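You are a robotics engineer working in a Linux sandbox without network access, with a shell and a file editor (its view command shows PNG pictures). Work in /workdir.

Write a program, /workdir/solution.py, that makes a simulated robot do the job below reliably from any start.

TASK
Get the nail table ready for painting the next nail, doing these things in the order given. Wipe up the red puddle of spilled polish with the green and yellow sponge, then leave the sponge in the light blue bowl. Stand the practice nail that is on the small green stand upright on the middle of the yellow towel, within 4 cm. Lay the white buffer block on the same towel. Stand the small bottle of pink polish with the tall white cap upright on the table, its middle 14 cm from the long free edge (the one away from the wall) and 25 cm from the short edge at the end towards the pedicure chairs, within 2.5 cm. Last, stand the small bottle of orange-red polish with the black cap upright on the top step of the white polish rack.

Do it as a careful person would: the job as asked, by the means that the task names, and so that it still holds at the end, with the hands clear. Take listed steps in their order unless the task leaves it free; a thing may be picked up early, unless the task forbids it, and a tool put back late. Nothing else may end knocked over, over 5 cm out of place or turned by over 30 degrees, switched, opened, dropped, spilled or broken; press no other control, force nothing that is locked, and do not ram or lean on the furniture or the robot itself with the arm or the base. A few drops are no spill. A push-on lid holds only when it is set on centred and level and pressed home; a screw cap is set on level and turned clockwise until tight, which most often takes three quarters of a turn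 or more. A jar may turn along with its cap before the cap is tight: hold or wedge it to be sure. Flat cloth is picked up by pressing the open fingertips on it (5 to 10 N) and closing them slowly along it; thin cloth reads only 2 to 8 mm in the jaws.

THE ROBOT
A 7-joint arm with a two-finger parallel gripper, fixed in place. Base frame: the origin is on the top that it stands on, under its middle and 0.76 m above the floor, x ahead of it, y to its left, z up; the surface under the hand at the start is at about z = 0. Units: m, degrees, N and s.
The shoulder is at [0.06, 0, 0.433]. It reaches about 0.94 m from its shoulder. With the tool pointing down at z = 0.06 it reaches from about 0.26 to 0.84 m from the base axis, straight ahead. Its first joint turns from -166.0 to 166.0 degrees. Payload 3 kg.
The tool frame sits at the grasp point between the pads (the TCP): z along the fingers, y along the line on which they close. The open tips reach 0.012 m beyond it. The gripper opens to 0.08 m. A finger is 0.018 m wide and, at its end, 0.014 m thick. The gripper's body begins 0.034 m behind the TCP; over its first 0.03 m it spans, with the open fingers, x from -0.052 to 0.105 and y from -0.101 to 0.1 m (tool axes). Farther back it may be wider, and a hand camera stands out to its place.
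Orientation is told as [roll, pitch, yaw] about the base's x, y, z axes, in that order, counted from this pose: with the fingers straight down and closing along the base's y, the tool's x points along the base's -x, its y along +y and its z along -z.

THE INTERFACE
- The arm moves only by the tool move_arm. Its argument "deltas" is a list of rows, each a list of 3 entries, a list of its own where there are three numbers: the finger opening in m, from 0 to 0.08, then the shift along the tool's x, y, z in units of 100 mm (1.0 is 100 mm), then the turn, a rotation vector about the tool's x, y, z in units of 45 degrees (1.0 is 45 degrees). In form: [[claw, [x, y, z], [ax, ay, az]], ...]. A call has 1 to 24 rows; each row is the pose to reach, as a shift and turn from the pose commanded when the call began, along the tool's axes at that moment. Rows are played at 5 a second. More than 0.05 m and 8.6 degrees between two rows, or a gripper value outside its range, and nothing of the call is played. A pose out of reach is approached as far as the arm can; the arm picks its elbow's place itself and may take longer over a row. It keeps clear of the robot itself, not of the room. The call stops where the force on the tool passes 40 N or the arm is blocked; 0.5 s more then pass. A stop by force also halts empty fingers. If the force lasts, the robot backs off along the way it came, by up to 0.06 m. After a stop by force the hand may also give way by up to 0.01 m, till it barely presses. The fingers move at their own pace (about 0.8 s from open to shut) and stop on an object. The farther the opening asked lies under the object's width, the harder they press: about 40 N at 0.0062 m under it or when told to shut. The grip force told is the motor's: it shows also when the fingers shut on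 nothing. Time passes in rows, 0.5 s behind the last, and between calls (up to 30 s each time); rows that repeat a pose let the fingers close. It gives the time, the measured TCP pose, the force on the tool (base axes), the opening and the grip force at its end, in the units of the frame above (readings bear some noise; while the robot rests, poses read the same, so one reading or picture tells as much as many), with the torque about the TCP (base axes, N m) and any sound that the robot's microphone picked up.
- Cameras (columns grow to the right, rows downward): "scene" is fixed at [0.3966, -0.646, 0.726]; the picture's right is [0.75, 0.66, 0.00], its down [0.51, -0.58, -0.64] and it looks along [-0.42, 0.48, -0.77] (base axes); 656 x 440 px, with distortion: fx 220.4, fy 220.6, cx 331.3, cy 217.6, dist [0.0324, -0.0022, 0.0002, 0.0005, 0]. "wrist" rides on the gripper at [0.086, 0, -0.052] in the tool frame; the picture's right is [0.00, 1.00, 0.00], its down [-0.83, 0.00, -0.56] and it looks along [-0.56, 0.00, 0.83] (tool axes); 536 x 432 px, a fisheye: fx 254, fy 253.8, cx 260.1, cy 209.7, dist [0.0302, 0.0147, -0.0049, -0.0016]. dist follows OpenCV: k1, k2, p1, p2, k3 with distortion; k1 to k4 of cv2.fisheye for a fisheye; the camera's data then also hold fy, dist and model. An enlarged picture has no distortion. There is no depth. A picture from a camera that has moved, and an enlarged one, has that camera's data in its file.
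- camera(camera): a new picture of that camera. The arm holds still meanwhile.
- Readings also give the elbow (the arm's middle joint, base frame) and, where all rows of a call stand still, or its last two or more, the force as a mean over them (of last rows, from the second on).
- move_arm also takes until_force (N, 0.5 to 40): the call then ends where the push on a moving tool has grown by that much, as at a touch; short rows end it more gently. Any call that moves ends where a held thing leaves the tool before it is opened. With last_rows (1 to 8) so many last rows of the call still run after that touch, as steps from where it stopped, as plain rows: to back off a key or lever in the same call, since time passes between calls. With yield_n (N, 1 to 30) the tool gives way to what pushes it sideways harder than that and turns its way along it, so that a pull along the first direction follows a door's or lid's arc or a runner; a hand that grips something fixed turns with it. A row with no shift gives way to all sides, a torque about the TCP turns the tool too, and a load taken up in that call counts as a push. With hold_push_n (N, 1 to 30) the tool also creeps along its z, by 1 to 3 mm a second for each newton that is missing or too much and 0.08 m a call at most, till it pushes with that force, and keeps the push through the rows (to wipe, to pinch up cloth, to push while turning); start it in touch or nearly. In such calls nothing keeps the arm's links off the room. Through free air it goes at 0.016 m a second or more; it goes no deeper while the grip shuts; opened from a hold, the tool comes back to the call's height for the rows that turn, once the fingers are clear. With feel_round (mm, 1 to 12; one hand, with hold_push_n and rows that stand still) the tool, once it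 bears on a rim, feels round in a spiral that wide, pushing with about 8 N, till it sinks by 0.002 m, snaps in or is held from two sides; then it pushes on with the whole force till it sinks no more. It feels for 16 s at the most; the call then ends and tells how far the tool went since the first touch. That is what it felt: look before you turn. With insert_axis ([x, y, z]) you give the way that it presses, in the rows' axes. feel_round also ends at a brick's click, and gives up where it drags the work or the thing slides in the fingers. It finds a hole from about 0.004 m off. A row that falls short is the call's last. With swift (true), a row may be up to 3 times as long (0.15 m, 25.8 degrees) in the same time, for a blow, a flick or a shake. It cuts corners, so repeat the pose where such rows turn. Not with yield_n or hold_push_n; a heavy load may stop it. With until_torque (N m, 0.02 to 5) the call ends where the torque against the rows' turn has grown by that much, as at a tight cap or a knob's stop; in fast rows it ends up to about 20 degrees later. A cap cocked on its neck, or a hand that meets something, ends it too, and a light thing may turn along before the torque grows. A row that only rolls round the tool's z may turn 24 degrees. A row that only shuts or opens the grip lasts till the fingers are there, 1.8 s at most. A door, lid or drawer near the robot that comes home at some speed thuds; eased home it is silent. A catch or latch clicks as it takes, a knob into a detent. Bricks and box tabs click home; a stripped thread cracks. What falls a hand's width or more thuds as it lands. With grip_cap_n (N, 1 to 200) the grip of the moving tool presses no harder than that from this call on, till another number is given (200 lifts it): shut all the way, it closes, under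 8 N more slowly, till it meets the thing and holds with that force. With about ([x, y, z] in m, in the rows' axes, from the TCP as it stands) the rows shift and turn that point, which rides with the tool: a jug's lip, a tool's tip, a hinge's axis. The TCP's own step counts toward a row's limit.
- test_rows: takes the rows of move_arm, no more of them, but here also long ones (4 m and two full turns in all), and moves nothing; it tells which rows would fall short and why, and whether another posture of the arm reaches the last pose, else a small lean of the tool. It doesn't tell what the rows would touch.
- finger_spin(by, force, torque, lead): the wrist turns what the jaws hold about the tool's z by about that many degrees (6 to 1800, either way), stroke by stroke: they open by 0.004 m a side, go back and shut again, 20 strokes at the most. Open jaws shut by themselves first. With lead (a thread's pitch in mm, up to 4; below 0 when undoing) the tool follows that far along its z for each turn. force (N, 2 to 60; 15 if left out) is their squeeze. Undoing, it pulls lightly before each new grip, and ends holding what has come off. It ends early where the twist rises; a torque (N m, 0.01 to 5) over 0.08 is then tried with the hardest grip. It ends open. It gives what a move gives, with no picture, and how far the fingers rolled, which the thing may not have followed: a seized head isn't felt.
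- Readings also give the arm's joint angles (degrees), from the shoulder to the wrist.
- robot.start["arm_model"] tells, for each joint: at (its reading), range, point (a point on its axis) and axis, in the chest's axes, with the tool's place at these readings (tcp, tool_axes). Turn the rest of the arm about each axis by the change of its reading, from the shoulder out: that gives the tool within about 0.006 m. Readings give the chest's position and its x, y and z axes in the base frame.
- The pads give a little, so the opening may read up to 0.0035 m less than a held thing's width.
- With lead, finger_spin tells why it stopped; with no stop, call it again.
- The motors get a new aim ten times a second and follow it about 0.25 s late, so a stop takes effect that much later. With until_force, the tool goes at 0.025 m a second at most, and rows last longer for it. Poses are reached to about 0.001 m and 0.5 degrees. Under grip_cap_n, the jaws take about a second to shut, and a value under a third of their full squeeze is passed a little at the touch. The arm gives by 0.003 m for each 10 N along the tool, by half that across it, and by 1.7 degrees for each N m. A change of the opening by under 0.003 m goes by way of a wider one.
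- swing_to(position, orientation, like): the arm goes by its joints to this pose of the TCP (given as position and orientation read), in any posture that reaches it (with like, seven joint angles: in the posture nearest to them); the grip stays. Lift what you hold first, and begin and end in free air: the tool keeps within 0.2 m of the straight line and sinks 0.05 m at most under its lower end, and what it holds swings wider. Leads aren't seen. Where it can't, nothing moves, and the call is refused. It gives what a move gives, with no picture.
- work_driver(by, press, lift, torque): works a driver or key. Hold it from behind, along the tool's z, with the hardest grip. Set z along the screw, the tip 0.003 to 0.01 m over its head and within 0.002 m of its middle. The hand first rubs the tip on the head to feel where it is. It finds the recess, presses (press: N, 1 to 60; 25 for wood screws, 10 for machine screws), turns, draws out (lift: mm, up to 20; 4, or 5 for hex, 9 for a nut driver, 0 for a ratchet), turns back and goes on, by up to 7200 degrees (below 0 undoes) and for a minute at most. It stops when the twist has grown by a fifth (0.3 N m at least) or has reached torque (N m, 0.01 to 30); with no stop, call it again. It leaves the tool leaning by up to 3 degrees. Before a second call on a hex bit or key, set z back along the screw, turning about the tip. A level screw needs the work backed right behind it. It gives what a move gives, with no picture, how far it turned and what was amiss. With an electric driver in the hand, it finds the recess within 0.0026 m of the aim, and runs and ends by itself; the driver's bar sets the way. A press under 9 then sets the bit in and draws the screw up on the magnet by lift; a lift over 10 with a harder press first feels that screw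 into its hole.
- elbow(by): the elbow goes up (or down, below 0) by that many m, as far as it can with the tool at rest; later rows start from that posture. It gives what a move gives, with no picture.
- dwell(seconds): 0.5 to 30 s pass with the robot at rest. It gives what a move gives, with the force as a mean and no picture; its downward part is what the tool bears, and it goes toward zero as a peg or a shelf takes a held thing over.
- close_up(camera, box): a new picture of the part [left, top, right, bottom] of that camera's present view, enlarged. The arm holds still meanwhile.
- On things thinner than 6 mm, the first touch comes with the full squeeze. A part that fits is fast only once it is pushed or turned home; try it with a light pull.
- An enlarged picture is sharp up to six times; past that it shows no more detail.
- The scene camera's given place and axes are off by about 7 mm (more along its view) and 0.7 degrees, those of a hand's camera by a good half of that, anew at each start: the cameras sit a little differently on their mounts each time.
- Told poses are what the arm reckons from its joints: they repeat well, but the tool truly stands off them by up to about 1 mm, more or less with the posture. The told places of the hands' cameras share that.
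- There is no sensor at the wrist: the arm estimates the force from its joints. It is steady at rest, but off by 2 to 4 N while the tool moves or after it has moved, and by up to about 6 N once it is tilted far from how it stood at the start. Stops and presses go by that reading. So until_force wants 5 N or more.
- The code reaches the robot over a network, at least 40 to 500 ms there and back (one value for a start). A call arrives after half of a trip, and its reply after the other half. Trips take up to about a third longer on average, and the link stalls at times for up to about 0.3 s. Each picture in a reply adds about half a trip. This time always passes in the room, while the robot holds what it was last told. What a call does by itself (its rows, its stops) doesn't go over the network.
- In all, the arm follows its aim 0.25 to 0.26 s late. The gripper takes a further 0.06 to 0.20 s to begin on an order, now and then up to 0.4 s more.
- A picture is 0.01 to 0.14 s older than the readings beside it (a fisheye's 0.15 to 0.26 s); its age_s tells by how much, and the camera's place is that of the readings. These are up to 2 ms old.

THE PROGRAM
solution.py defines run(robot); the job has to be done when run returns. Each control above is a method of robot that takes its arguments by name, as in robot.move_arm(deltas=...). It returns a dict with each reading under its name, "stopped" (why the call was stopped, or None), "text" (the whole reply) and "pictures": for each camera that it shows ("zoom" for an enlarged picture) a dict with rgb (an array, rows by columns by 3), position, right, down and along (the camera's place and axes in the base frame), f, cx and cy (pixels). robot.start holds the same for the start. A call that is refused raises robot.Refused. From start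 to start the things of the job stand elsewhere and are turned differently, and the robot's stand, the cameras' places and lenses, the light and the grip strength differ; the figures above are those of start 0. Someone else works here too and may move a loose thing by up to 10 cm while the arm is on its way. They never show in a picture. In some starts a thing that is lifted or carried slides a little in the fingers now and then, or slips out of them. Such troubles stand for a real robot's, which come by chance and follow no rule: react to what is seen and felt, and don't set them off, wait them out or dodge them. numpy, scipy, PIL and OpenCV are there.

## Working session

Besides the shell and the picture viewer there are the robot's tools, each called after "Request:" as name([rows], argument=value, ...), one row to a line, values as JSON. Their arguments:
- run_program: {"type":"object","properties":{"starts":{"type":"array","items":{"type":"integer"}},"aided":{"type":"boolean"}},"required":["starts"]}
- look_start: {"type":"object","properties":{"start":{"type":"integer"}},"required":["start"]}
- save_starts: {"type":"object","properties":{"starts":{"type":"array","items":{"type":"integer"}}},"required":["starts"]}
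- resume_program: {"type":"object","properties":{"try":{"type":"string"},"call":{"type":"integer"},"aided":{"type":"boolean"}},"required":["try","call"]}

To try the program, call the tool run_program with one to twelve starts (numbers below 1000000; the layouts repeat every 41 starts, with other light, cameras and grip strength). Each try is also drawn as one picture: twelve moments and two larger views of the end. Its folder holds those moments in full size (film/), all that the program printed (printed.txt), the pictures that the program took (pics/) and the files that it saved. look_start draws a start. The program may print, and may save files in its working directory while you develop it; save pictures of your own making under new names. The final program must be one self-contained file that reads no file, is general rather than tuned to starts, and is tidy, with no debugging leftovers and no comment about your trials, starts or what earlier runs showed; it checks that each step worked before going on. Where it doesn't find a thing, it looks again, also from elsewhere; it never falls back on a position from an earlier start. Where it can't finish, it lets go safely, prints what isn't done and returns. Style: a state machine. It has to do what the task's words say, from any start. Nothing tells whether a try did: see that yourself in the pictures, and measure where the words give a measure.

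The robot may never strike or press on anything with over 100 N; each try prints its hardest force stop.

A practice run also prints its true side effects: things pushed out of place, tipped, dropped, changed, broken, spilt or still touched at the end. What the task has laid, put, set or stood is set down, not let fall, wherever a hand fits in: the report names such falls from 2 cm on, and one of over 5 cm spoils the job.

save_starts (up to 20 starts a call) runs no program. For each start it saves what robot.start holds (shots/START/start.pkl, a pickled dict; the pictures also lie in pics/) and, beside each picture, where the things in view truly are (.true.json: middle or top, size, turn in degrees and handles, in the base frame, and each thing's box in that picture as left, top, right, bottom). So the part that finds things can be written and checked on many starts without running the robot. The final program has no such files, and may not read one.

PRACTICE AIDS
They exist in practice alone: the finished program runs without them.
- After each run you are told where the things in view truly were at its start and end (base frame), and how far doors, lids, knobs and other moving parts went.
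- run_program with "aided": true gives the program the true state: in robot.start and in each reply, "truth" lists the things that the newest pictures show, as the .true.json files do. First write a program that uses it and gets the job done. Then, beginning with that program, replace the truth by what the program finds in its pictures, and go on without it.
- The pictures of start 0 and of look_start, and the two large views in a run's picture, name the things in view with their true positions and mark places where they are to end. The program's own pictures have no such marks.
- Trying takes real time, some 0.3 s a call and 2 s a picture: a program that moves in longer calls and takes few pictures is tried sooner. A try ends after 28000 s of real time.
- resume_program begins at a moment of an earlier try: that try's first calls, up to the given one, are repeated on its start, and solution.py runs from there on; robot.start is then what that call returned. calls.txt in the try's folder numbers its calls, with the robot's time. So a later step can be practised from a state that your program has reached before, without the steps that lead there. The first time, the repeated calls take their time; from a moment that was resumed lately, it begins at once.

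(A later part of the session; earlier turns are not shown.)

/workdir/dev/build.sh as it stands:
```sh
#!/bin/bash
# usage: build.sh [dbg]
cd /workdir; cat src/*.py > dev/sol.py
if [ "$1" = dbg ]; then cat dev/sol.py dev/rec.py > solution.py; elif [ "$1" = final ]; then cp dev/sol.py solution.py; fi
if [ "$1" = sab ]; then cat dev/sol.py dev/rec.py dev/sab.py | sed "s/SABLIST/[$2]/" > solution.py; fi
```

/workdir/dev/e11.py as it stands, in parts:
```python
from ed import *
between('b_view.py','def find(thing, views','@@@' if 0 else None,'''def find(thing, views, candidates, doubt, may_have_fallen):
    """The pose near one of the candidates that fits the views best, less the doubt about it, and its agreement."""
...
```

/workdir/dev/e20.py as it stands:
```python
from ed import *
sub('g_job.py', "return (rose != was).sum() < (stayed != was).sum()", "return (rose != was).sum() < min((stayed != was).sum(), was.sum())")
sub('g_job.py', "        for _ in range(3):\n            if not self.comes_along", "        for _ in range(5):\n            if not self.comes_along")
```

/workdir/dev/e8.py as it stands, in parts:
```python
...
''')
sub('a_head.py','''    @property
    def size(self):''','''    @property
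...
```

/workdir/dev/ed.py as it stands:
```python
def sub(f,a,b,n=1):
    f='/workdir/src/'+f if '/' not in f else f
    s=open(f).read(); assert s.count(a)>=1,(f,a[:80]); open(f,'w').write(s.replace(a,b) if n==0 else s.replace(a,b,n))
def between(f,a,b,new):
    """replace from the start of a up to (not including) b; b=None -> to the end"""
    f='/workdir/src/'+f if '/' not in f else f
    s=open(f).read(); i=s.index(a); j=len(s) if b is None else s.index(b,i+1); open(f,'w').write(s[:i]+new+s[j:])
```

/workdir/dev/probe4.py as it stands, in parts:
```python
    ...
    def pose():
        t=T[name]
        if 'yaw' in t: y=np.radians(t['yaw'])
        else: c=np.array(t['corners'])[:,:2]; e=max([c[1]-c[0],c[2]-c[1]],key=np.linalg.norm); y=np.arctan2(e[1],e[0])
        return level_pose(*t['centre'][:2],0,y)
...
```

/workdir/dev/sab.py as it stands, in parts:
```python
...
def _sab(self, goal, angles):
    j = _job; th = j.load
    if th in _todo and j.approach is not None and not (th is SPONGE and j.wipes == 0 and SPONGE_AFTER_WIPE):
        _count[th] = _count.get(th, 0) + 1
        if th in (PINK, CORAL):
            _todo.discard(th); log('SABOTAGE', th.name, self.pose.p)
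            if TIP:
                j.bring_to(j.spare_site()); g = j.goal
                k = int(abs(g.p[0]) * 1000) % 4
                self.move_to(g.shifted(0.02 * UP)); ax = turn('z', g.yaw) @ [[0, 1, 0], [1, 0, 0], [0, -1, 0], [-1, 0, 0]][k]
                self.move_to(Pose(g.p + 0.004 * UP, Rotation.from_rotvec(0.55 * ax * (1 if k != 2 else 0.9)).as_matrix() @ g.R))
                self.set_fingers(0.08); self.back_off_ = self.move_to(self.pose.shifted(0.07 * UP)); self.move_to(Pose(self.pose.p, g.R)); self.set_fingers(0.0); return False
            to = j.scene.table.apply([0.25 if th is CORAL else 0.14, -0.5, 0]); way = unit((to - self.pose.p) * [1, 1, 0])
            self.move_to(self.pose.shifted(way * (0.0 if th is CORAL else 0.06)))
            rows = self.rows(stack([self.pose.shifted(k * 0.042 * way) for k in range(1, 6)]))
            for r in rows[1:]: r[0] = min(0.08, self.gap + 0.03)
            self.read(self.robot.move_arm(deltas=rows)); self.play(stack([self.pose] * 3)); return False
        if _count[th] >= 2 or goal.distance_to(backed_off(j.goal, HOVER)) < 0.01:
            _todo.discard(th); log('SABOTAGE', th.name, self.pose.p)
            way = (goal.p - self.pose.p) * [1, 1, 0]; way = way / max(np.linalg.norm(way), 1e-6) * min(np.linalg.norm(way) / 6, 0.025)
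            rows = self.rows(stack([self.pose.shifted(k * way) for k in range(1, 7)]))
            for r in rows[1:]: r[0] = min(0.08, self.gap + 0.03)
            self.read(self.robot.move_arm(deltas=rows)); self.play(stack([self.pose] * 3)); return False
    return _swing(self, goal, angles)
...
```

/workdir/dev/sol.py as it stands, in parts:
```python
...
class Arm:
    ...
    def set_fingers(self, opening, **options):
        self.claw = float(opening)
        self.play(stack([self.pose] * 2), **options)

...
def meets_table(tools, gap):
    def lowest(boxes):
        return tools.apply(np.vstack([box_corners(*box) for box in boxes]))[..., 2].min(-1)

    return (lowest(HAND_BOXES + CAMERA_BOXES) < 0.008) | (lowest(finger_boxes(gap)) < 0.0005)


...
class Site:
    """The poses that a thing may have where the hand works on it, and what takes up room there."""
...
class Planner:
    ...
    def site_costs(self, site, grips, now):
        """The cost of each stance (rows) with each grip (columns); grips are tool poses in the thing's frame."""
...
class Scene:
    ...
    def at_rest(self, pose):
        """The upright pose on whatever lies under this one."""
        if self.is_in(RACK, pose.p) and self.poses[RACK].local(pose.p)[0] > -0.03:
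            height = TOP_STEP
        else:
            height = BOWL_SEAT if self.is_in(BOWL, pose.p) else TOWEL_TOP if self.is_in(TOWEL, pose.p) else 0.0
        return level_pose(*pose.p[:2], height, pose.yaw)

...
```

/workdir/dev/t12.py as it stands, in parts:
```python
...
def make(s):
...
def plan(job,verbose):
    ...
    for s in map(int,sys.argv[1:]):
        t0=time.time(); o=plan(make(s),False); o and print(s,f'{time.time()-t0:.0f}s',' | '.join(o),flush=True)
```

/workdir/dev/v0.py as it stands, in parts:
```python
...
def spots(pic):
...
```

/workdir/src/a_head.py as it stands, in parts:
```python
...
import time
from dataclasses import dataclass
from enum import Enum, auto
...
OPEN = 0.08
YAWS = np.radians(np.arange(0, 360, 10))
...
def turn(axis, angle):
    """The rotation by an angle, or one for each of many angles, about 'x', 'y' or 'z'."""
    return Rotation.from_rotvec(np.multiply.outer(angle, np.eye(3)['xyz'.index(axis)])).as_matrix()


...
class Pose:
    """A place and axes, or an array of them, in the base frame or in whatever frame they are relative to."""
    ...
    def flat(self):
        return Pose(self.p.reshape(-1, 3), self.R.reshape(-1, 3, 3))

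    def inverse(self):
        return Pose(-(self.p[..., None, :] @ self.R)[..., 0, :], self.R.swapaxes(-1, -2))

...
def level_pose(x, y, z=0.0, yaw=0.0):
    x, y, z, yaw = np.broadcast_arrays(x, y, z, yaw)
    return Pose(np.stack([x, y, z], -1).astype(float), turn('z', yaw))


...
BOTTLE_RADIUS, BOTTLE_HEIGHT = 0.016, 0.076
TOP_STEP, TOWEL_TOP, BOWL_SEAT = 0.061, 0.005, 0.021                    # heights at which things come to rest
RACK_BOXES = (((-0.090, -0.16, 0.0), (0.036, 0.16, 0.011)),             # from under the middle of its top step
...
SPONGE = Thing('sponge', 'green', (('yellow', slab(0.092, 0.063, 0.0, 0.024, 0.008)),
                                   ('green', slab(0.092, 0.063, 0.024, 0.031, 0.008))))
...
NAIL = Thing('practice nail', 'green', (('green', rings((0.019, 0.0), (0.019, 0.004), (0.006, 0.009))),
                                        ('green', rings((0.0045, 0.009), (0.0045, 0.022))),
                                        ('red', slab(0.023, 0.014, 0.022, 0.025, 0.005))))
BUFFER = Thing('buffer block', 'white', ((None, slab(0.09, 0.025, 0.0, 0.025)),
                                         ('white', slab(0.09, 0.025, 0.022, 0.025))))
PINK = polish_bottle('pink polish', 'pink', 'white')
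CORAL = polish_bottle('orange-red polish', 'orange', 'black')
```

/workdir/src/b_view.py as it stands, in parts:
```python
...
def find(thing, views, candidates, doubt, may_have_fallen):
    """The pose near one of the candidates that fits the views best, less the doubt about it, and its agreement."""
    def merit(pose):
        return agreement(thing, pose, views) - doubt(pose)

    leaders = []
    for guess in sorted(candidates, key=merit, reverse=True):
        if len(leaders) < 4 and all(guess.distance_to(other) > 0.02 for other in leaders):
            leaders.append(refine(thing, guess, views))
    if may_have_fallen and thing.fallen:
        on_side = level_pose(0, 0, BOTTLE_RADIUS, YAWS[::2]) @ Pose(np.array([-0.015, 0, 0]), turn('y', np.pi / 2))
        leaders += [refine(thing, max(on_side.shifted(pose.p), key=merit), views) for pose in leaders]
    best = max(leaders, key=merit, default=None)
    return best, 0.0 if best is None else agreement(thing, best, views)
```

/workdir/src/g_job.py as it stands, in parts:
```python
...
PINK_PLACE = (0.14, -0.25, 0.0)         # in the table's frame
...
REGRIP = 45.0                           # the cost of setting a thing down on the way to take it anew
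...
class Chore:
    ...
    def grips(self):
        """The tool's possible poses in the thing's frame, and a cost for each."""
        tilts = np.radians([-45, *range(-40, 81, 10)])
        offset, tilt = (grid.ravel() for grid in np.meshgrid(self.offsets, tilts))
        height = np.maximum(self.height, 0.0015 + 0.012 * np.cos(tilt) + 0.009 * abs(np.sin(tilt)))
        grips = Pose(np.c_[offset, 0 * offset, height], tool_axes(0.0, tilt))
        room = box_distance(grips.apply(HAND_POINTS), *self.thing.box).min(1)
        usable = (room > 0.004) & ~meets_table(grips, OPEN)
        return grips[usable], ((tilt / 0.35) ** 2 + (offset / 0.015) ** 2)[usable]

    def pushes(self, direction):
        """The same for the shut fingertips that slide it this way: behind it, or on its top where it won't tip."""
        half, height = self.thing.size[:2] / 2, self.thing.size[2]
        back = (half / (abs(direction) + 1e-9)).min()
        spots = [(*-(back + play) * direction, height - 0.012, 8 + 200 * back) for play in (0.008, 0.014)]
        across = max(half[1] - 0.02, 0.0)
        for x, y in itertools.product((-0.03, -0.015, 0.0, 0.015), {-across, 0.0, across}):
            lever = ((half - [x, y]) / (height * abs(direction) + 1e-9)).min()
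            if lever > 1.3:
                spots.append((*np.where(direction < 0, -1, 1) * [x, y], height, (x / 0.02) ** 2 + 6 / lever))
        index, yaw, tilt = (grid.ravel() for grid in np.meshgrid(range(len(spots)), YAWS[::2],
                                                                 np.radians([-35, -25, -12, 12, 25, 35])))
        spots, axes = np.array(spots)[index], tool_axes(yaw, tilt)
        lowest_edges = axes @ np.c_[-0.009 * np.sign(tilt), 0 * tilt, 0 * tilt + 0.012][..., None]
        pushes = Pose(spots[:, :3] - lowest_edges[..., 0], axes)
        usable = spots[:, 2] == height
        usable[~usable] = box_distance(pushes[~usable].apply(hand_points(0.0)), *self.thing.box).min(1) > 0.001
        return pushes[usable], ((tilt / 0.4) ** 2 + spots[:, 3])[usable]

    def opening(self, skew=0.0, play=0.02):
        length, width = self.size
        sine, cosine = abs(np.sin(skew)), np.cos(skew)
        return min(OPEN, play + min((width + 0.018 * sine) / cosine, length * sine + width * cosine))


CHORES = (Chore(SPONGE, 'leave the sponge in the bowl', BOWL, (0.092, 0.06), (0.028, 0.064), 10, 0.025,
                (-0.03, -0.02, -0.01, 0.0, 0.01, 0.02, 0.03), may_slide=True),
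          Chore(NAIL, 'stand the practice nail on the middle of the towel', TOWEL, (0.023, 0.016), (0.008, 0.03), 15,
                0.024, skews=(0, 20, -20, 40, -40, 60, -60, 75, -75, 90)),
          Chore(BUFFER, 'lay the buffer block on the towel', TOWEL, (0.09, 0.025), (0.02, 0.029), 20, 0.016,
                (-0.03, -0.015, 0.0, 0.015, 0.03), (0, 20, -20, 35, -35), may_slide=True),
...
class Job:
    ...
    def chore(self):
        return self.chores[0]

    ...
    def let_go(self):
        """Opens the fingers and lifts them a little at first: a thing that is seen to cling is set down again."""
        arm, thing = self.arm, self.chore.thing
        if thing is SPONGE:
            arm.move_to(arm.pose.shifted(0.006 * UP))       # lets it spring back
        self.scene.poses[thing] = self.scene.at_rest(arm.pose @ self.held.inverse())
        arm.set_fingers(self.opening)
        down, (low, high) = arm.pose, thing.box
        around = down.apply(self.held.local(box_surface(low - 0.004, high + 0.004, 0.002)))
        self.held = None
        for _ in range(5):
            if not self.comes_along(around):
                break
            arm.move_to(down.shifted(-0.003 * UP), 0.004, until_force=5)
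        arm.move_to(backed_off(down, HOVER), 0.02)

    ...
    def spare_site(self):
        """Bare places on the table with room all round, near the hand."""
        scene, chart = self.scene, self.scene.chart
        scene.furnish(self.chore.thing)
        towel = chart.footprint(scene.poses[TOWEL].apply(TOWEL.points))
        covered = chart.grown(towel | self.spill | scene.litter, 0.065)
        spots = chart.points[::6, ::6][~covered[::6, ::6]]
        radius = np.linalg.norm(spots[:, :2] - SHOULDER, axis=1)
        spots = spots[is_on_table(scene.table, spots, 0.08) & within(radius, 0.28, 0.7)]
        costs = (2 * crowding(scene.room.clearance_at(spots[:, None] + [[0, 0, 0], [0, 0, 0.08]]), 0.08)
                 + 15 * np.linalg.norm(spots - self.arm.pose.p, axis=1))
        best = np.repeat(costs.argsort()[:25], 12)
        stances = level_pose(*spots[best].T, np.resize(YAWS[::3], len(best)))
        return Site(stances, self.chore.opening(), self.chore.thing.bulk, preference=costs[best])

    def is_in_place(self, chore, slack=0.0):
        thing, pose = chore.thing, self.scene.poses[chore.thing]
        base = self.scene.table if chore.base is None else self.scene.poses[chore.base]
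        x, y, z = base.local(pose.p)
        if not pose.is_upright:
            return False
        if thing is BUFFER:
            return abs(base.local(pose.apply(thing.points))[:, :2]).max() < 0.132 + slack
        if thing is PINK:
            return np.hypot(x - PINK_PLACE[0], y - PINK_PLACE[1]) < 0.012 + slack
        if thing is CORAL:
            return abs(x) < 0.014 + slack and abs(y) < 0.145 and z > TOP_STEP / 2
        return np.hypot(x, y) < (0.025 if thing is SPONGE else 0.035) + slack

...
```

```bash
cd /workdir && cp -r src /tmp/src_e20 && cd dev && cat > e21.py <<'EOF'
from ed import *
sub('g_job.py', "tilts = np.radians([-45, *range(-40, 81, 10)])", "tilts = np.radians([-45, *range(-110, 111, 10)])")
between('g_job.py', "        usable = (room > 0.004) & ~meets_table(grips, OPEN)", "    def pushes(self", '''        only_lying = meets_table(grips, OPEN)
        usable = (room > 0.004) & (~only_lying | (self.thing.fallen is not None))
        return grips[usable], ((tilt / 0.35) ** 2 + (offset / 0.015) ** 2 + REGRIP * only_lying)[usable]

''')
between('g_job.py', "        best = np.repeat(costs.argsort()[:25], 12)", "    def is_in_place(self", '''        best = np.repeat(costs.argsort()[:40], 12)
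        stances = level_pose(*spots[best].T, np.resize(YAWS[::3], len(best)))
        site = Site(stances, self.chore.opening(), self.chore.thing.bulk, preference=costs[best])
        return self.lying_site(site) if meets_table(self.held, OPEN) else site

    def lying_site(self, site):
        """For a fallen bottle that the present grip cannot stand up: it is laid so that another grip can."""
        grips, costs = self.chore.grips()
        lying = replace(site, stances=(site.stances[:, None] @ ON_SIDE @ level_pose(0, 0, 0, YAWS[::18])).flat(),
                        preference=np.repeat(site.preference, 2))
        righting = self.planner.site_costs(lying, grips[costs < REGRIP], self.arm.pose)
        return replace(lying, preference=np.repeat(righting.reshape(len(site.stances), -1).min(1), 2))

''')
sub('a_head.py', "from dataclasses import dataclass", "from dataclasses import dataclass, replace")
sub('a_head.py', "TOP_STEP, TOWEL_TOP, BOWL_SEAT =", "ON_SIDE = Pose(np.array([-0.015, 0.0, BOTTLE_RADIUS]), turn('y', np.pi / 2))    # of a fallen bottle\nTOP_STEP, TOWEL_TOP, BOWL_SEAT =")
sub('b_view.py', "on_side = level_pose(0, 0, BOTTLE_RADIUS, YAWS[::2]) @ Pose(np.array([-0.015, 0, 0]), turn('y', np.pi / 2))", "on_side = level_pose(0, 0, 0, YAWS[::2]) @ ON_SIDE")
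sub('g_job.py', "        self.scene.poses[thing] = self.scene.at_rest(arm.pose @ self.held.inverse())\n        arm.set_fingers(self.opening)",
 "        pose = arm.pose @ self.held.inverse()\n        self.scene.poses[thing] = self.scene.at_rest(pose) if pose.is_upright else pose\n        arm.set_fingers(self.opening)")
EOF
python e21.py; cd ..; dev/build.sh; cat > dev/t30.py <<'EOF'
from t12 import *
rng=np.random.default_rng(0)
for s in map(int,sys.argv[1:]):
  for th in (PINK,CORAL):
    o=[]
    for yaw in np.radians(range(0,360,60))+rng.random():
        job=make(s); sc=job.scene; job.spill=job.spill*False; job.chores=[c for c in CHORES if c.thing is th]
        for t in (SPONGE,NAIL,BUFFER): sc.poses.pop(t)
        if th is CORAL: sc.poses[PINK]=sc.table@level_pose(*PINK_PLACE)
        p=sc.poses[th].p+(sc.table.R@[.03,0,0] if th is CORAL else sc.table.R@[0,.05,0])+rng.normal(0,.015,3)*[1,1,0]
        sc.poses[th]=level_pose(*p[:2],0,yaw)@ON_SIDE; t0=time.time()
        r=plan(job,True)[0]; o.append(' '.join(x for x in r.split(' -> ')[0].split() if x[:2] in('ti','AS') or x[0]=='$').replace('ti=','').replace('ASIDE','A').replace('[','')+(' FAIL '+r.split('!!!')[1][14:34] if '!!!' in r else '' if '->' in r else ' LOOP'))
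    print(s,th.name[:4],' | '.join(o),f'{time.time()-t0:.0f}s',flush=True)
EOF
(python dev/t30.py 0 3 5 > /tmp/a.txt 2>&1 & python dev/t30.py 14 24 36 > /tmp/b.txt 2>&1; wait); cat /tmp/a.txt /tmp/b.txt | cut -c1-420
```

```text
0 pink 20 $107 A0.15 45 $6 | 45 $6 | 45 $7 | -10 $23 | -10 $29 | -20 $26 1s
0 oran 45 $27 | 40 $75 | -10 $75 A0.15 -30 $4 | 0 $117 A0.26 45 $17 | -10 $76 A0.32 -30 $5 | 45 $19 1s
3 pink  FAIL no room to take the  | 45 $7 | -10 $29 | -10 $28 | -20 $23 | 30 $100 A0.35 45 $6 2s
3 oran 45 $20 | 45 $21 | 10 $117 A -10 $63 A -30 $3 | -10 $68 A -30 $3 | 45 $20 | -20 $58 A -30 $3 2s
5 pink 20 $111 A0.15 45 $6 |  FAIL no room to take the  |  FAIL no room to take the  |  FAIL no room to take the  |  FAIL no room to take the  |  FAIL no room to take the  1s
5 oran 45 $52 A0.35 -30 $3 |  FAIL no room to take the  | -20 $132 A 45 $52 A -30 $2 |  FAIL no room to take the  | 45 $54 A -30 $2 | 45 $50 A0.35 -30 $3 2s
14 pink 20 $127 A0.18 45 $6 |  FAIL no room to take the  |  FAIL no room to take the  |  FAIL no room to take the  |  FAIL no room to take the  |  FAIL no room to take the  1s
14 oran 45 $60 A -30 $2 | 40 $104 A 45 $51 A -30 $2 |  FAIL no room to take the  | 20 $126 A 45 $62 A -30 $2 | 45 $54 A -30 $2 | 45 $51 A -30 $2 1s
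24 pink 10 $108 A0.15 45 $6 | 45 $7 |  FAIL no room to take the  | -10 $119 A0.15 45 $6 |  FAIL no room to take the  | -20 $25 1s
24 oran 45 $27 | -20 $70 A0.18 -30 $3 | 20 $124 A0.41 -10 $64 A0.35 -30 $4 | 10 $121 A0.35 45 $26 | 45 $28 | 45 $25 1s
36 pink 10 $107 A0.15 45 $6 | 45 $6 | 45 $8 | -10 $25 | 10 $122 A0.15 45 $6 | 10 $126 A0.15 -20 $14 2s
36 oran 45 $16 | 45 $17 | -10 $64 A0.15 -30 $6 | 0 $113 A0.26 45 $16 | 45 $22 | 45 $14 1s
```

```bash
cd /workdir && sed -i 's/0.55 \* ax \* (1 if k != 2 else 0.9)/0.72 * ax * (1 if k != 2 else 0.9)/; s/g.p + 0.004 \* UP/g.p + 0.002 * UP/' dev/sab.py && dev/build.sh sab "PINK, CORAL"
```

```text
(no output)
```

Request:
run_program(starts=[200,205,210,203,208], aided=true)

```text
start 200: the program ran to its end; ended at 257 s after 139 calls; force stops 0; side effects: sponge was laid on the spill, not wiped over it; picture: runs/036_start200/film.png
truly, at the start (base frame, m): sponge middle [0.287, 0.086, 0.016]; soak bowl middle [0.24, -0.16, 0.028], turned 0.0 degrees; practice nail on the green stand middle [0.43, 0.297, 0.013], turned -35.0 degrees; yellow hand towel middle [0.287, 0.832, 0.003], its own corners [[0.133, 0.682, 0.003], [0.415, 0.677, 0.003], [0.431, 0.964, 0.003], [0.148, 0.97, 0.003]], 100% lying open; white buffer block middle [0.083, 0.466, 0.013], turned 14.0 degrees; pink polish middle [0.2, 0.35, 0.025], turned -90.0 degrees; nail table top [0.255, 0.275, 0.0], turned 0.0 degrees; coral polish middle [0.26, 0.28, 0.025], turned -70.0 degrees; top step of the polish rack top [0.585, 0.19, 0.061], turned 0.0 degrees; pink polish brush cap middle [0.2, 0.35, 0.042], turned -90.0 degrees; nail lamp key middle [0.36, 0.55, 0.099], slid to -0.0 (shut 0.0, open 0.002); coral polish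 brush cap middle [0.26, 0.28, 0.042], turned -70.0 degrees; nail lamp middle [0.4, 0.55, 0.049], turned 0.0 degrees; practice nail on the gold stand middle [0.185, 0.19, 0.013], turned 0.0 degrees; practice nail on the grey stand middle [0.197, 0.115, 0.013], turned 0.0 degrees
truly, at the end (base frame, m): sponge middle [0.287, 0.086, 0.016]; soak bowl middle [0.24, -0.16, 0.028], turned 0.0 degrees; practice nail on the green stand middle [0.43, 0.297, 0.013], turned -35.0 degrees; yellow hand towel middle [0.287, 0.832, 0.003], its own corners [[0.133, 0.682, 0.003], [0.415, 0.677, 0.003], [0.431, 0.964, 0.003], [0.148, 0.97, 0.003]], 100% lying open; white buffer block middle [0.083, 0.466, 0.013], turned 14.0 degrees; pink polish middle [0.024, 0.753, 0.025], turned 52.0 degrees; nail table top [0.255, 0.275, 0.0], turned 0.0 degrees; coral polish middle [0.589, 0.3, 0.087], turned 148.0 degrees; top step of the polish rack top [0.585, 0.19, 0.061], turned 0.0 degrees; coral polish brush cap middle [0.589, 0.3, 0.104], turned 148.0 degrees; taupe polish brush cap middle [0.587, 0.23, 0.104], turned -95.0 degrees; black polish brush cap middle [0.523, 0.32, 0.054], turned -88.0 degrees; white polish brush cap middle [0.523, 0.255, 0.054], turned -84.0 degrees; taupe polish middle [0.587, 0.23, 0.087], turned -95.0 degrees; teal polish brush cap middle [0.587, 0.175, 0.104], turned -94.0 degrees; black polish middle [0.523, 0.32, 0.037], turned -88.0 degrees
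truly, parts that move: nail lamp key slides from 0 (shut) to 2 (open) mm: -0 at the start, -0 to -0 on the way, -0 at the end; sanitiser spray trigger turns from 0 (shut) to 20 (open) degrees: -0 at the start, -0 to -0 on the way, -0 at the end
CARRY: the pink polish has left the fingers
The table is ready.
CARRY: the orange-red polish has left the fingers
The table is ready.

start 205: the program ran to its end; ended at 248 s after 152 calls; force stops 0; side effects: sponge was laid on the spill, not wiped over it; picture: runs/036_start205/film.png
truly, at the start (base frame, m): sponge middle [0.327, 0.041, 0.016]; soak bowl middle [0.23, -0.255, 0.028], turned 100.0 degrees; practice nail on the green stand middle [0.422, 0.316, 0.013], turned 147.0 degrees; yellow hand towel middle [0.287, 0.782, 0.003], its own corners [[0.133, 0.632, 0.003], [0.415, 0.627, 0.003], [0.431, 0.914, 0.003], [0.148, 0.92, 0.003]], 100% lying open; white buffer block middle [0.087, 0.411, 0.013], turned -21.0 degrees; pink polish middle [0.2, 0.3, 0.025], turned -90.0 degrees; nail table top [0.255, 0.225, 0.0], turned 0.0 degrees; coral polish middle [0.26, 0.23, 0.025], turned -70.0 degrees; top step of the polish rack top [0.585, 0.14, 0.061], turned 0.0 degrees; nail lamp key middle [0.36, 0.5, 0.099], slid to -0.0 (shut 0.0, open 0.002); pink polish brush cap middle [0.2, 0.3, 0.042], turned -90.0 degrees; nail lamp middle [0.4, 0.5, 0.049], turned 0.0 degrees; coral polish brush cap middle [0.26, 0.23, 0.042], turned -70.0 degrees
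truly, at the end (base frame, m): sponge middle [0.327, 0.041, 0.016]; soak bowl middle [0.23, -0.255, 0.028], turned 100.0 degrees; practice nail on the green stand middle [0.422, 0.316, 0.013], turned 147.0 degrees; yellow hand towel middle [0.287, 0.782, 0.003], its own corners [[0.133, 0.632, 0.003], [0.415, 0.627, 0.003], [0.431, 0.914, 0.003], [0.148, 0.92, 0.003]], 100% lying open; white buffer block middle [0.087, 0.411, 0.013], turned -21.0 degrees; pink polish middle [0.016, 0.701, 0.025], turned 32.0 degrees; nail table top [0.255, 0.225, 0.0], turned 0.0 degrees; coral polish middle [0.59, 0.247, 0.087], turned 147.0 degrees; top step of the polish rack top [0.585, 0.14, 0.061], turned 0.0 degrees; coral polish brush cap middle [0.59, 0.247, 0.104], turned 147.0 degrees; taupe polish brush cap middle [0.587, 0.18, 0.104], turned -95.0 degrees; black polish brush cap middle [0.523, 0.27, 0.054], turned -88.0 degrees; white polish brush cap middle [0.523, 0.205, 0.054], turned -84.0 degrees; taupe polish middle [0.587, 0.18, 0.087], turned -95.0 degrees; teal polish brush cap middle [0.587, 0.125, 0.104], turned -94.0 degrees; black polish middle [0.523, 0.27, 0.037], turned -88.0 degrees
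truly, parts that move: nail lamp key slides from 0 (shut) to 2 (open) mm: -0 at the start, -0 to -0 on the way, -0 at the end; sanitiser spray trigger turns from 0 (shut) to 20 (open) degrees: -0 at the start, -0 to -0 on the way, -0 at the end; massage lotion pump slides from 0 (shut) to 13 (open) mm: -0 at the start, -0 to -0 on the way, -0 at the end
CARRY: the pink polish has left the fingers
The table is ready.
CARRY: the orange-red polish has left the fingers
The table is ready.

start 210: the program ran to its end; ended at 236 s after 156 calls; force stops 0; side effects: sponge was laid on the spill, not wiped over it; picture: runs/036_start210/film.png
truly, at the start (base frame, m): sponge middle [0.119, -0.229, 0.016]; soak bowl middle [0.285, -0.446, 0.028], turned 174.0 degrees; practice nail on the green stand middle [0.379, 0.153, 0.013], turned -132.0 degrees; yellow hand towel middle [0.287, 0.582, 0.003], its own corners [[0.133, 0.432, 0.003], [0.415, 0.427, 0.003], [0.431, 0.714, 0.003], [0.148, 0.72, 0.003]], 100% lying open; white buffer block middle [0.207, 0.372, 0.013], turned 154.0 degrees; pink polish middle [0.2, 0.1, 0.025], turned -90.0 degrees; nail table top [0.255, 0.025, 0.0], turned 0.0 degrees; coral polish middle [0.26, 0.03, 0.025], turned -70.0 degrees; top step of the polish rack top [0.585, -0.06, 0.061], turned 0.0 degrees; taupe polish brush cap middle [0.587, -0.02, 0.104], turned -95.0 degrees; teal polish brush cap middle [0.587, -0.075, 0.104], turned -94.0 degrees; white polish brush cap middle [0.523, 0.005, 0.054], turned -84.0 degrees; black polish brush cap middle [0.523, 0.07, 0.054], turned -88.0 degrees; taupe polish middle [0.587, -0.02, 0.087], turned -95.0 degrees; mint polish brush cap middle [0.523,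 -0.06, 0.054], turned -101.0 degrees; yellow polish brush cap middle [0.587, -0.13, 0.104], turned -80.0 degrees
truly, at the end (base frame, m): sponge middle [0.119, -0.229, 0.016]; soak bowl middle [0.285, -0.446, 0.028], turned 174.0 degrees; practice nail on the green stand middle [0.379, 0.153, 0.013], turned -132.0 degrees; yellow hand towel middle [0.287, 0.582, 0.003], its own corners [[0.133, 0.432, 0.003], [0.415, 0.427, 0.003], [0.431, 0.714, 0.003], [0.148, 0.72, 0.003]], 100% lying open; white buffer block middle [0.207, 0.372, 0.013], turned 154.0 degrees; pink polish middle [0.023, 0.499, 0.025], turned -107.0 degrees; nail table top [0.255, 0.025, 0.0], turned 0.0 degrees; coral polish middle [0.589, 0.045, 0.087], turned 92.0 degrees; top step of the polish rack top [0.585, -0.06, 0.061], turned 0.0 degrees; coral polish brush cap middle [0.589, 0.045, 0.104], turned 92.0 degrees; taupe polish brush cap middle [0.588, -0.02, 0.104], turned -95.0 degrees; black polish brush cap middle [0.523, 0.07, 0.054], turned -88.0 degrees; white polish brush cap middle [0.523, 0.005, 0.054], turned -84.0 degrees; taupe polish middle [0.588, -0.02, 0.087], turned -95.0 degrees; teal polish brush cap middle [0.587, -0.075, 0.104], turned -94.0 degrees; black polish middle [0.523, 0.07, 0.037], turned -88.0 degrees
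truly, parts that move: nail lamp key slides from 0 (shut) to 2 (open) mm: -0 at the start, -0 to -0 on the way, -0 at the end; sanitiser spray trigger turns from 0 (shut) to 20 (open) degrees: -0 at the start, -0 to -0 on the way, -0 at the end; massage lotion pump slides from 0 (shut) to 13 (open) mm: -0 at the start, -0 to -0 on the way, -0 at the end
CARRY: the pink polish has left the fingers
The table is ready.
CARRY: the orange-red polish has left the fingers
The table is ready.

start 203: the program ran to its end; ended at 196 s after 121 calls; force stops 0; side effects: sponge was laid on the spill, not wiped over it; picture: runs/036_start203/film.png
truly, at the start (base frame, m): sponge middle [0.345, -0.028, 0.016]; soak bowl middle [0.183, -0.248, 0.028], turned 178.0 degrees; practice nail on the green stand middle [0.303, 0.279, 0.013], turned -96.0 degrees; yellow hand towel middle [0.287, 0.732, 0.003], its own corners [[0.133, 0.582, 0.003], [0.415, 0.577, 0.003], [0.431, 0.864, 0.003], [0.148, 0.87, 0.003]], 100% lying open; white buffer block middle [0.142, 0.432, 0.013], turned -119.0 degrees; pink polish middle [0.2, 0.25, 0.025], turned -90.0 degrees; nail table top [0.255, 0.175, 0.0], turned 0.0 degrees; coral polish middle [0.26, 0.18, 0.025], turned -70.0 degrees; top step of the polish rack top [0.585, 0.09, 0.061], turned 0.0 degrees; nail lamp key middle [0.36, 0.45, 0.099], slid to -0.0 (shut 0.0, open 0.002); nail lamp middle [0.4, 0.45, 0.049], turned 0.0 degrees; pink polish brush cap middle [0.2, 0.25, 0.042], turned -90.0 degrees; coral polish brush cap middle [0.26, 0.18, 0.042], turned -70.0 degrees; nail lamp plug middle [0.624, 0.62, 0.2], turned -90.0 degrees; massage lotion pump middle [0.561, 0.69, 0.156], slid to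 -0.0 (shut 0.0, open 0.013); black polish brush cap middle [0.523, 0.22, 0.054], turned -88.0 degrees
truly, at the end (base frame, m): sponge middle [0.345, -0.028, 0.016]; soak bowl middle [0.183, -0.248, 0.028], turned 178.0 degrees; practice nail on the green stand middle [0.303, 0.279, 0.013], turned -96.0 degrees; yellow hand towel middle [0.287, 0.732, 0.003], its own corners [[0.133, 0.582, 0.003], [0.415, 0.577, 0.003], [0.431, 0.864, 0.003], [0.148, 0.87, 0.003]], 100% lying open; white buffer block middle [0.142, 0.432, 0.013], turned -119.0 degrees; pink polish middle [0.019, 0.651, 0.025], turned -57.0 degrees; nail table top [0.255, 0.175, 0.0], turned 0.0 degrees; coral polish middle [0.587, 0.198, 0.087], turned -32.0 degrees; top step of the polish rack top [0.585, 0.09, 0.061], turned 0.0 degrees; coral polish brush cap middle [0.587, 0.198, 0.104], turned -32.0 degrees; taupe polish brush cap middle [0.587, 0.13, 0.104], turned -95.0 degrees; black polish brush cap middle [0.523, 0.22, 0.054], turned -88.0 degrees; white polish brush cap middle [0.523, 0.155, 0.054], turned -84.0 degrees; taupe polish middle [0.587, 0.13, 0.087], turned -95.0 degrees; teal polish brush cap middle [0.587, 0.075, 0.104], turned -94.0 degrees; black polish middle [0.523, 0.22, 0.037], turned -88.0 degrees
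truly, parts that move: nail lamp key slides from 0 (shut) to 2 (open) mm: -0 at the start, -0 to -0 on the way, -0 at the end; massage lotion pump slides from 0 (shut) to 13 (open) mm: -0 at the start, -0 to -0 on the way, -0 at the end; sanitiser spray trigger turns from 0 (shut) to 20 (open) degrees: -0 at the start, -0 to -0 on the way, -0 at the end
CARRY: the pink polish has left the fingers
The table is ready.
CARRY: the orange-red polish has left the fingers
The table is ready.

start 208: the program ran to its end; ended at 181 s after 116 calls; force stops 1, the hardest at 40 N; side effects: sponge was laid on the spill, not wiped over it; picture: runs/036_start208/film.png
truly, at the start (base frame, m): sponge middle [0.276, -0.231, 0.016]; soak bowl middle [0.021, -0.35, 0.028], turned 112.0 degrees; practice nail on the green stand middle [0.433, 0.023, 0.013], turned 149.0 degrees; yellow hand towel middle [0.756, 0.35, 0.003], its own corners [[0.541, 0.353, 0.003], [0.737, 0.15, 0.003], [0.951, 0.342, 0.003], [0.755, 0.546, 0.003]], 100% lying open; white buffer block middle [0.351, 0.203, 0.013], turned -43.0 degrees; pink polish middle [0.354, 0.071, 0.025], turned -135.0 degrees; nail table top [0.339, -0.021, 0.0], turned -45.0 degrees; coral polish middle [0.346, -0.021, 0.025], turned -115.0 degrees; top step of the polish rack top [0.513, -0.315, 0.061], turned -45.0 degrees; pink polish brush cap middle [0.354, 0.071, 0.042], turned -135.0 degrees; nail lamp key middle [0.608, 0.099, 0.099], slid to -0.0 (shut 0.0, open 0.002); coral polish brush cap middle [0.346, -0.021, 0.042], turned -115.0 degrees; nail lamp middle [0.636, 0.071, 0.049], turned -45.0 degrees
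truly, at the end (base frame, m): sponge middle [0.276, -0.231, 0.016]; soak bowl middle [0.021, -0.35, 0.028], turned 112.0 degrees; practice nail on the green stand middle [0.433, 0.023, 0.013], turned 149.0 degrees; yellow hand towel middle [0.756, 0.35, 0.003], its own corners [[0.541, 0.353, 0.003], [0.737, 0.15, 0.003], [0.951, 0.342, 0.003], [0.755, 0.546, 0.003]], 100% lying open; white buffer block middle [0.351, 0.203, 0.013], turned -43.0 degrees; pink polish middle [0.517, 0.486, 0.025], turned -111.0 degrees; nail table top [0.339, -0.021, 0.0], turned -45.0 degrees; coral polish middle [0.589, -0.24, 0.087], turned -123.0 degrees; top step of the polish rack top [0.513, -0.315, 0.061], turned -45.0 degrees; coral polish brush cap middle [0.589, -0.24, 0.104], turned -123.0 degrees; taupe polish brush cap middle [0.542, -0.288, 0.104], turned -140.0 degrees; black polish brush cap middle [0.561, -0.179, 0.054], turned -133.0 degrees; white polish brush cap middle [0.515, -0.225, 0.054], turned -129.0 degrees; taupe polish middle [0.542, -0.288, 0.087], turned -140.0 degrees; teal polish brush cap middle [0.503, -0.327, 0.104], turned -139.0 degrees; black polish middle [0.561, -0.179, 0.037], turned -133.0 degrees
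truly, parts that move: nail lamp key slides from 0 (shut) to 2 (open) mm: -0 at the start, -0 to -0 on the way, -0 at the end; sanitiser spray trigger turns from 0 (shut) to 20 (open) degrees: -0 at the start, -0 to -0 on the way, -0 at the end; massage lotion pump slides from 0 (shut) to 13 (open) mm: -0 at the start, -0 to -0 on the way, -0 at the end
CARRY: the pink polish has left the fingers
The table is ready.
CARRY: the orange-red polish has left the fingers
The table is ready.
```

```bash
cd /workdir && for s in 200 205 210 203 208; do echo == $s; grep "SABOT\|truth:.*tilt 9\|  plan\|CLING\|PUT_ASIDE\|passed\|40 N" runs/036_start$s/log.txt | sed 's/  */ /g; s/hold.*open 0.042//; s/p=\[[^]]*\]//' | cut -c1-110 | uniq | head -20; done; grep -n -B6 -A3 "force on the tool passed\|40" runs/036_start208/log.txt | grep -i "stopped" | cut -c1-250 | head -5
```

```text
== 200
 plan  az=68 r=0.38 tw=78 tilt=0 cost=1  clear [0.0431]
SABOTAGE pink polish [0.2004 0.3506 0.1386]
 truth: pink polish [0.158 0.366 0.026] -> [0.154 0.342 0.016] tilt 93
 plan  az=73 r=0.32 tw=-196 tilt=-20 cost=127  REGRIP clear [0.008]
PUT_ASIDE [pink polish] cpu=9
 plan  az=71 r=0.45 tw=11 tilt=-10 cost=20  clear [0.028]
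 plan  az=54 r=0.34 tw=-150 tilt=-30 cost=6  clear [0.0511]
SABOTAGE orange-red polish [0.2811 0.2888 0.1358]
 truth: coral polish [0.279 0.256 0.025] -> [0.262 0.272 0.016] tilt 93
 plan  az=59 r=0.35 tw=-67 tilt=45 cost=16  clear [0.0406]
== 205
 plan  az=65 r=0.33 tw=-7 tilt=10 cost=1  clear [0.0288]
SABOTAGE pink polish [0.2012 0.3048 0.1378]
 truth: pink polish [0.314 0.295 0.033] -> [0.326 0.32 0.016] tilt 93
 plan  az=51 r=0.45 tw=-17 tilt=-20 cost=138  REGRIP clear [0.004]
PUT_ASIDE [pink polish] cpu=10
 plan  az=77 r=0.54 tw=-13 tilt=50 cost=5  clear [0.032]
 plan  az=49 r=0.31 tw=-149 tilt=-30 cost=4  clear [0.0578]
SABOTAGE orange-red polish [0.2813 0.2352 0.1359]
 truth: coral polish [0.319 0.228 0.034] -> [0.284 0.232 0.016] tilt 93
 plan  az=47 r=0.29 tw=-165 tilt=0 cost=114  REGRIP clear [0.0483]
PUT_ASIDE [orange-red polish] cpu=15
 plan  az=44 r=0.33 tw=-16 tilt=50 cost=6  clear [0.017]
== 210
 plan  az=36 r=0.17 tw=48 tilt=40 cost=8  clear [0.0126]
SABOTAGE pink polish [0.2271 0.0938 0.1334]
 truth: pink polish [0.336 0.073 0.038] -> [0.365 0.053 0.016] tilt 93
 plan  az=6 r=0.34 tw=35 tilt=20 cost=109  REGRIP clear [0.0133]
PUT_ASIDE [pink polish] cpu=10
 plan  az=-26 r=0.34 tw=-177 tilt=-20 cost=15  clear [0.024]
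 plan  az=8 r=0.20 tw=-181 tilt=-30 cost=3  clear [0.0712]
SABOTAGE orange-red polish [0.2813 0.0329 0.135 ]
 truth: coral polish [0.367 0.051 0.034] -> [0.339 0.04 0.016] tilt 93
 plan  az=5 r=0.25 tw=-206 tilt=-10 cost=121  REGRIP clear [0.0563]
PUT_ASIDE [orange-red polish] cpu=15
 plan  az=2 r=0.29 tw=-87 tilt=50 cost=19  clear [0.0253]
== 203
 plan  az=61 r=0.29 tw=-8 tilt=20 cost=2  clear [0.033]
SABOTAGE pink polish [0.2033 0.2634 0.1375]
 truth: pink polish [0.166 0.307 0.025] -> [0.146 0.32 0.016] tilt 93
 plan  az=81 r=0.35 tw=118 tilt=-20 cost=25  clear [0.004]
 plan  az=42 r=0.27 tw=-160 tilt=-30 cost=4  clear [0.0593]
SABOTAGE orange-red polish [0.2794 0.1868 0.1359]
 truth: coral polish [0.297 0.177 0.024] -> [0.312 0.163 0.016] tilt 93
 plan  az=26 r=0.31 tw=78 tilt=45 cost=24  clear [0.0215]
== 208
 plan  az=13 r=0.30 tw=-8 tilt=20 cost=2  clear [0.0305]
SABOTAGE pink polish [0.3651 0.0764 0.137 ]
 truth: pink polish [0.322 0.117 0.025] -> [0.333 0.099 0.016] tilt 93
 plan  az=13 r=0.29 tw=-97 tilt=-10 cost=32  clear [0.004]
 plan  az=-4 r=0.29 tw=-151 tilt=-30 cost=3  clear [0.0522]
SABOTAGE orange-red polish [ 0.3631 -0.0343 0.1354]
 84 move_ 6 t=134  F=[ 1. 0.3 -1.4] gap=0.0211 q=[ -18 44 2 127 11 70 -177] stopped in row 6: the force on the
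 truth: coral polish [ 0.332 -0.034 0.035] -> [ 0.359 -0.055 0.016] tilt 93
 plan  az=-13 r=0.33 tw=21 tilt=45 cost=20  clear [0.0339]
122:   65 move_ 15 t=107 p=[0.5089 0.4807 0.0584] F=[-7.  -2.   4.8] gap=0.0211 q=[ 70  82 -10  58 -59  91 -40] {'until_force': 5} stopped in row 13: the force on the tool changed by as much as was asked; the commanded pose now lies on the row's line
157:   84 move_ 6 t=134 p=[ 0.3465 -0.0433  0.063 ] F=[ 1.   0.3 -1.4] gap=0.0211 q=[ -18   44    2  127   11   70 -177]  stopped in row 6: the force on the tool passed its limit at 40 N (the readings are from after the stop); the commanded pose is n
```

```bash
cd /workdir; (python dev/t12.py $(seq 0 20) > /tmp/a.txt 2>&1 & python dev/t12.py $(seq 21 40) > /tmp/b.txt 2>&1; wait); cat /tmp/a.txt /tmp/b.txt | grep -c . ; cat /tmp/a.txt /tmp/b.txt | grep "!!!\|Error" | cut -c1-250; dev/build.sh final; awk 'length>120 {print FILENAME": "FNR}' solution.py; python -m pyflakes solution.py 2>&1 | head; wc -l solution.py; cat src/c_table.py
```

```text
20
python3.13: No module named pyflakes
1774 solution.py


# --------------------------------------------------------------------------------------------------- the table
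# The table's frame has its origin at the corner of the long free edge and the end by the pedicure chairs, which
# is the left end as one faces the wall. Its x points to the wall and its y to the left: the table lies at y < 0.

def level_grid(xs, ys, z=0.0):
    return np.dstack(np.meshgrid(xs, ys, [z], indexing='ij'))


def share_seen(views, colours, points):
    """For each point, the share of the views with it in sight that show one of these colours there."""
    hits = sum(view.sample(np.any([view.mask(c) for c in colours], 0), points).astype(float) for view in views)
    return hits / np.maximum(sum(view.sample(view.valid, points).astype(float) for view in views), 1)


def guess_table(views):
    """The table's frame, roughly: where a top of its size covers most table and least floor, and meets the wall."""
    cell, half = 0.01, 150
    ticks = cell * np.arange(-half, half + 1)
    top, floor, wall = (share_seen(views, colours, level_grid(ticks, ticks))
                        for colours in (('table', 'yellow'), ('floor',), ('wall',)))
    depth, length = round(TABLE_DEPTH / cell), round(TABLE_LENGTH / cell)
    fits = []
    for degrees in range(0, 360, 2):
        spin = cv2.getRotationMatrix2D((half, half), -degrees, 1.0)
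        inside, behind = (cv2.warpAffine(image, spin, top.shape) for image in (top - floor - wall, wall - floor))
        score = cv2.boxFilter(inside, -1, (length, depth), anchor=(length - 1, 0), normalize=False)
        score[:-depth] += cv2.boxFilter(behind, -1, (length, 15), anchor=(length - 1, 0), normalize=False)[depth:]
        i, j = np.unravel_index(score.argmax(), score.shape)
        fits.append((score[i, j], degrees, ticks[i], ticks[j]))
    score, degrees, x, y = max(fits)
    if score < 0.2 * depth * length:
        raise Trouble('the table is not in sight')
    return level_pose(0, 0, 0, np.radians(degrees)) @ level_pose(x, y)


def table_edge(views, frame, along, place):
    """Offset and slope of the step from table to no table; place(along, outward) gives table coordinates."""
    outward = np.arange(-0.15, 0.15, 0.002)
    points = np.dstack(np.broadcast_arrays(*place(along[:, None], outward), 0.0))
    share = share_seen(views, ('table', 'yellow'), frame.apply(points))
    step = ndimage.correlate1d(share, np.r_[np.ones(10), -np.ones(10)] / 10, mode='nearest')
    clear = step.max(1) > 0.5
    along, across = along[clear], outward[step.argmax(1)][clear] - 0.001
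    lines = [np.polyfit(along[[i, j]], across[[i, j]], 1)
             for i, j in itertools.combinations(range(0, len(along), 4), 2) if along[j] - along[i] > 0.1]
    lines = [line for line in lines if abs(line[0]) < 0.08]
    if not lines:
        raise Trouble("the table's edge is not in sight")
    on_line = max((abs(np.polyval(line, along) - across) < 0.004 for line in lines), key=np.sum)
    return np.polyfit(along[on_line], across[on_line], 1)[::-1]


def fit_table(views, frame):
    """Sets a rough frame of the table true on the free edge and on the end."""
    for _ in range(2):
        offset, slope = table_edge(views, frame, np.arange(-TABLE_LENGTH, 0, 0.01), lambda along, out: (-out, along))
        frame = frame @ level_pose(-offset, 0, 0, np.arctan(slope))
    offset, slope = table_edge(views, frame, np.arange(0.02, TABLE_DEPTH - 0.1, 0.005), lambda *place: place)
    return frame @ level_pose(0, offset + slope * TABLE_DEPTH / 3)


def is_on_table(frame, points, margin=0.0):
    x, y, _ = np.moveaxis(frame.local(points), -1, 0)
    return within(x, margin, TABLE_DEPTH - margin) & within(-y, margin, TABLE_LENGTH - margin)


class Chart:
    """A grid of cells over the table, for maps of what lies and stands on it."""
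    CELL = 0.004
    TALLEST = 0.24          # taken for the height of what no view shows

    def __init__(self, table):
        self.table = table
        self.frame = table @ level_pose(-0.3, -TABLE_LENGTH - 0.1)
        self.points = self.frame.apply(level_grid(np.arange(0, TABLE_DEPTH + 0.31, self.CELL),
                                                  np.arange(0, TABLE_LENGTH + 0.2, self.CELL)))
        self.shape = self.points.shape[:2]
        self.on_table = is_on_table(table, self.points)

    def cells(self, points):
        cells = np.rint(self.frame.local(points)[..., :2] / self.CELL).astype(np.int32)
        return cells[..., 0].clip(0, self.shape[0] - 1), cells[..., 1].clip(0, self.shape[1] - 1)

    def grown(self, cover, margin):
        size = 2 * round(margin / self.CELL) + 1
        return cv2.dilate(cover.astype(np.uint8), cv2.getStructuringElement(cv2.MORPH_ELLIPSE, (size, size))) > 0

    def footprint(self, points, margin=0.0):
        """The cells under the convex hull of some points."""
        hull = cv2.convexHull(np.rint(self.frame.local(points)[:, 1::-1] / self.CELL * 16).astype(np.int32))
        return self.grown(cv2.fillConvexPoly(np.zeros(self.shape, np.uint8), hull, 1, cv2.LINE_8, 4), margin)

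    def background(self, view, flat):
        """The pixels that show the bare table, the wall, the floor or the flat things at these cells."""
        ground = view.ground()
        on_table, behind = is_on_table(self.table, ground, -0.01), self.table.local(ground)[..., 0] > TABLE_DEPTH
        clear = (on_table & view.mask('table') | behind & view.mask('wall')
                 | ~on_table & ~behind & view.mask('floor')
                 | flat[self.cells(ground)] & (view.mask('yellow') | view.mask('reddish')))
        return cv2.erode(clear.astype(np.uint8), np.ones((3, 3), np.uint8)) > 0

    def carve(self, views, flat):
        """Heights of what stands on the table: each column ends where the views show a gap in it."""
        backgrounds = [self.background(view, flat) for view in views]
        heights = np.zeros(self.shape, np.float32)
        growing = is_on_table(self.table, self.points, 0.02) & ~self.footprint(box_corners(*PLATE), 0.012)
        for z in np.arange(0.008, self.TALLEST, 0.008):
            points = self.points[growing] + z * UP
            empty = np.any([view.sample(clear, points) for view, clear in zip(views, backgrounds)], 0)
            heights[growing] = np.where(empty, heights[growing], z)
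            growing &= heights > z - 0.02
        heights = cv2.morphologyEx(heights, cv2.MORPH_OPEN, np.ones((3, 3), np.uint8))
        return heights * self.grown(heights > 0.015, 0.008)

    def long_marks(self, views, screens):
        """The cells of the patches that don't look like the table and are too long for spots of paint."""
        votes, points = np.zeros(self.shape), self.points + 0.003 * UP
        for view in views:
            votes += view.sample((view.mask('table') - 0.55) * (view.valid & ~view.hidden_by(screens)), points)
        marked = (votes < 0) & self.on_table & ~self.footprint(box_corners(*PLATE), 0.05)
        labels, _ = ndimage.label(self.grown(marked, 0.004))
        lengths = [0] + [max(side.stop - side.start for side in box) for box in ndimage.find_objects(labels)]
        return np.take(lengths, labels) * self.CELL > 0.04


def patches_touching(cover, region):
    labels, _ = ndimage.label(cover)
    return cover & np.isin(labels, labels[region])


def find_puddle(views, chart):
    """The cells of the largest flat red patch on the table."""
    labels, count = ndimage.label((share_seen(views, ('red',), chart.points) > 0.6) & chart.on_table)
    areas = np.bincount(labels.ravel(), minlength=2)[1:] * chart.CELL ** 2
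    if areas.max() < 0.0008:
        raise Trouble('the puddle is not in sight')
    return labels == 1 + areas.argmax()


def find_slot(views, rack):
    """From where to where along the rack its top step is free."""
    along = np.arange(-0.16, 0.161, 0.004)
    above_step = np.stack(np.meshgrid(along, [-0.008, 0.0, 0.008], TOP_STEP + np.arange(0.008, 0.07, 0.008),
                                      indexing='ij'), -1)[..., [1, 0, 2]]
    clear = share_seen(views, ('white', 'wall', 'table'), rack.apply(above_step)).mean((1, 2))
    labels, count = ndimage.label(clear > 0.75 * clear.max())
    free = along[labels == 1 + np.bincount(labels)[1:].argmax()]
    if np.ptp(free) < 0.05:
        raise Trouble("no free place is in sight on the rack's top step")
    return free[0], free[-1]
```

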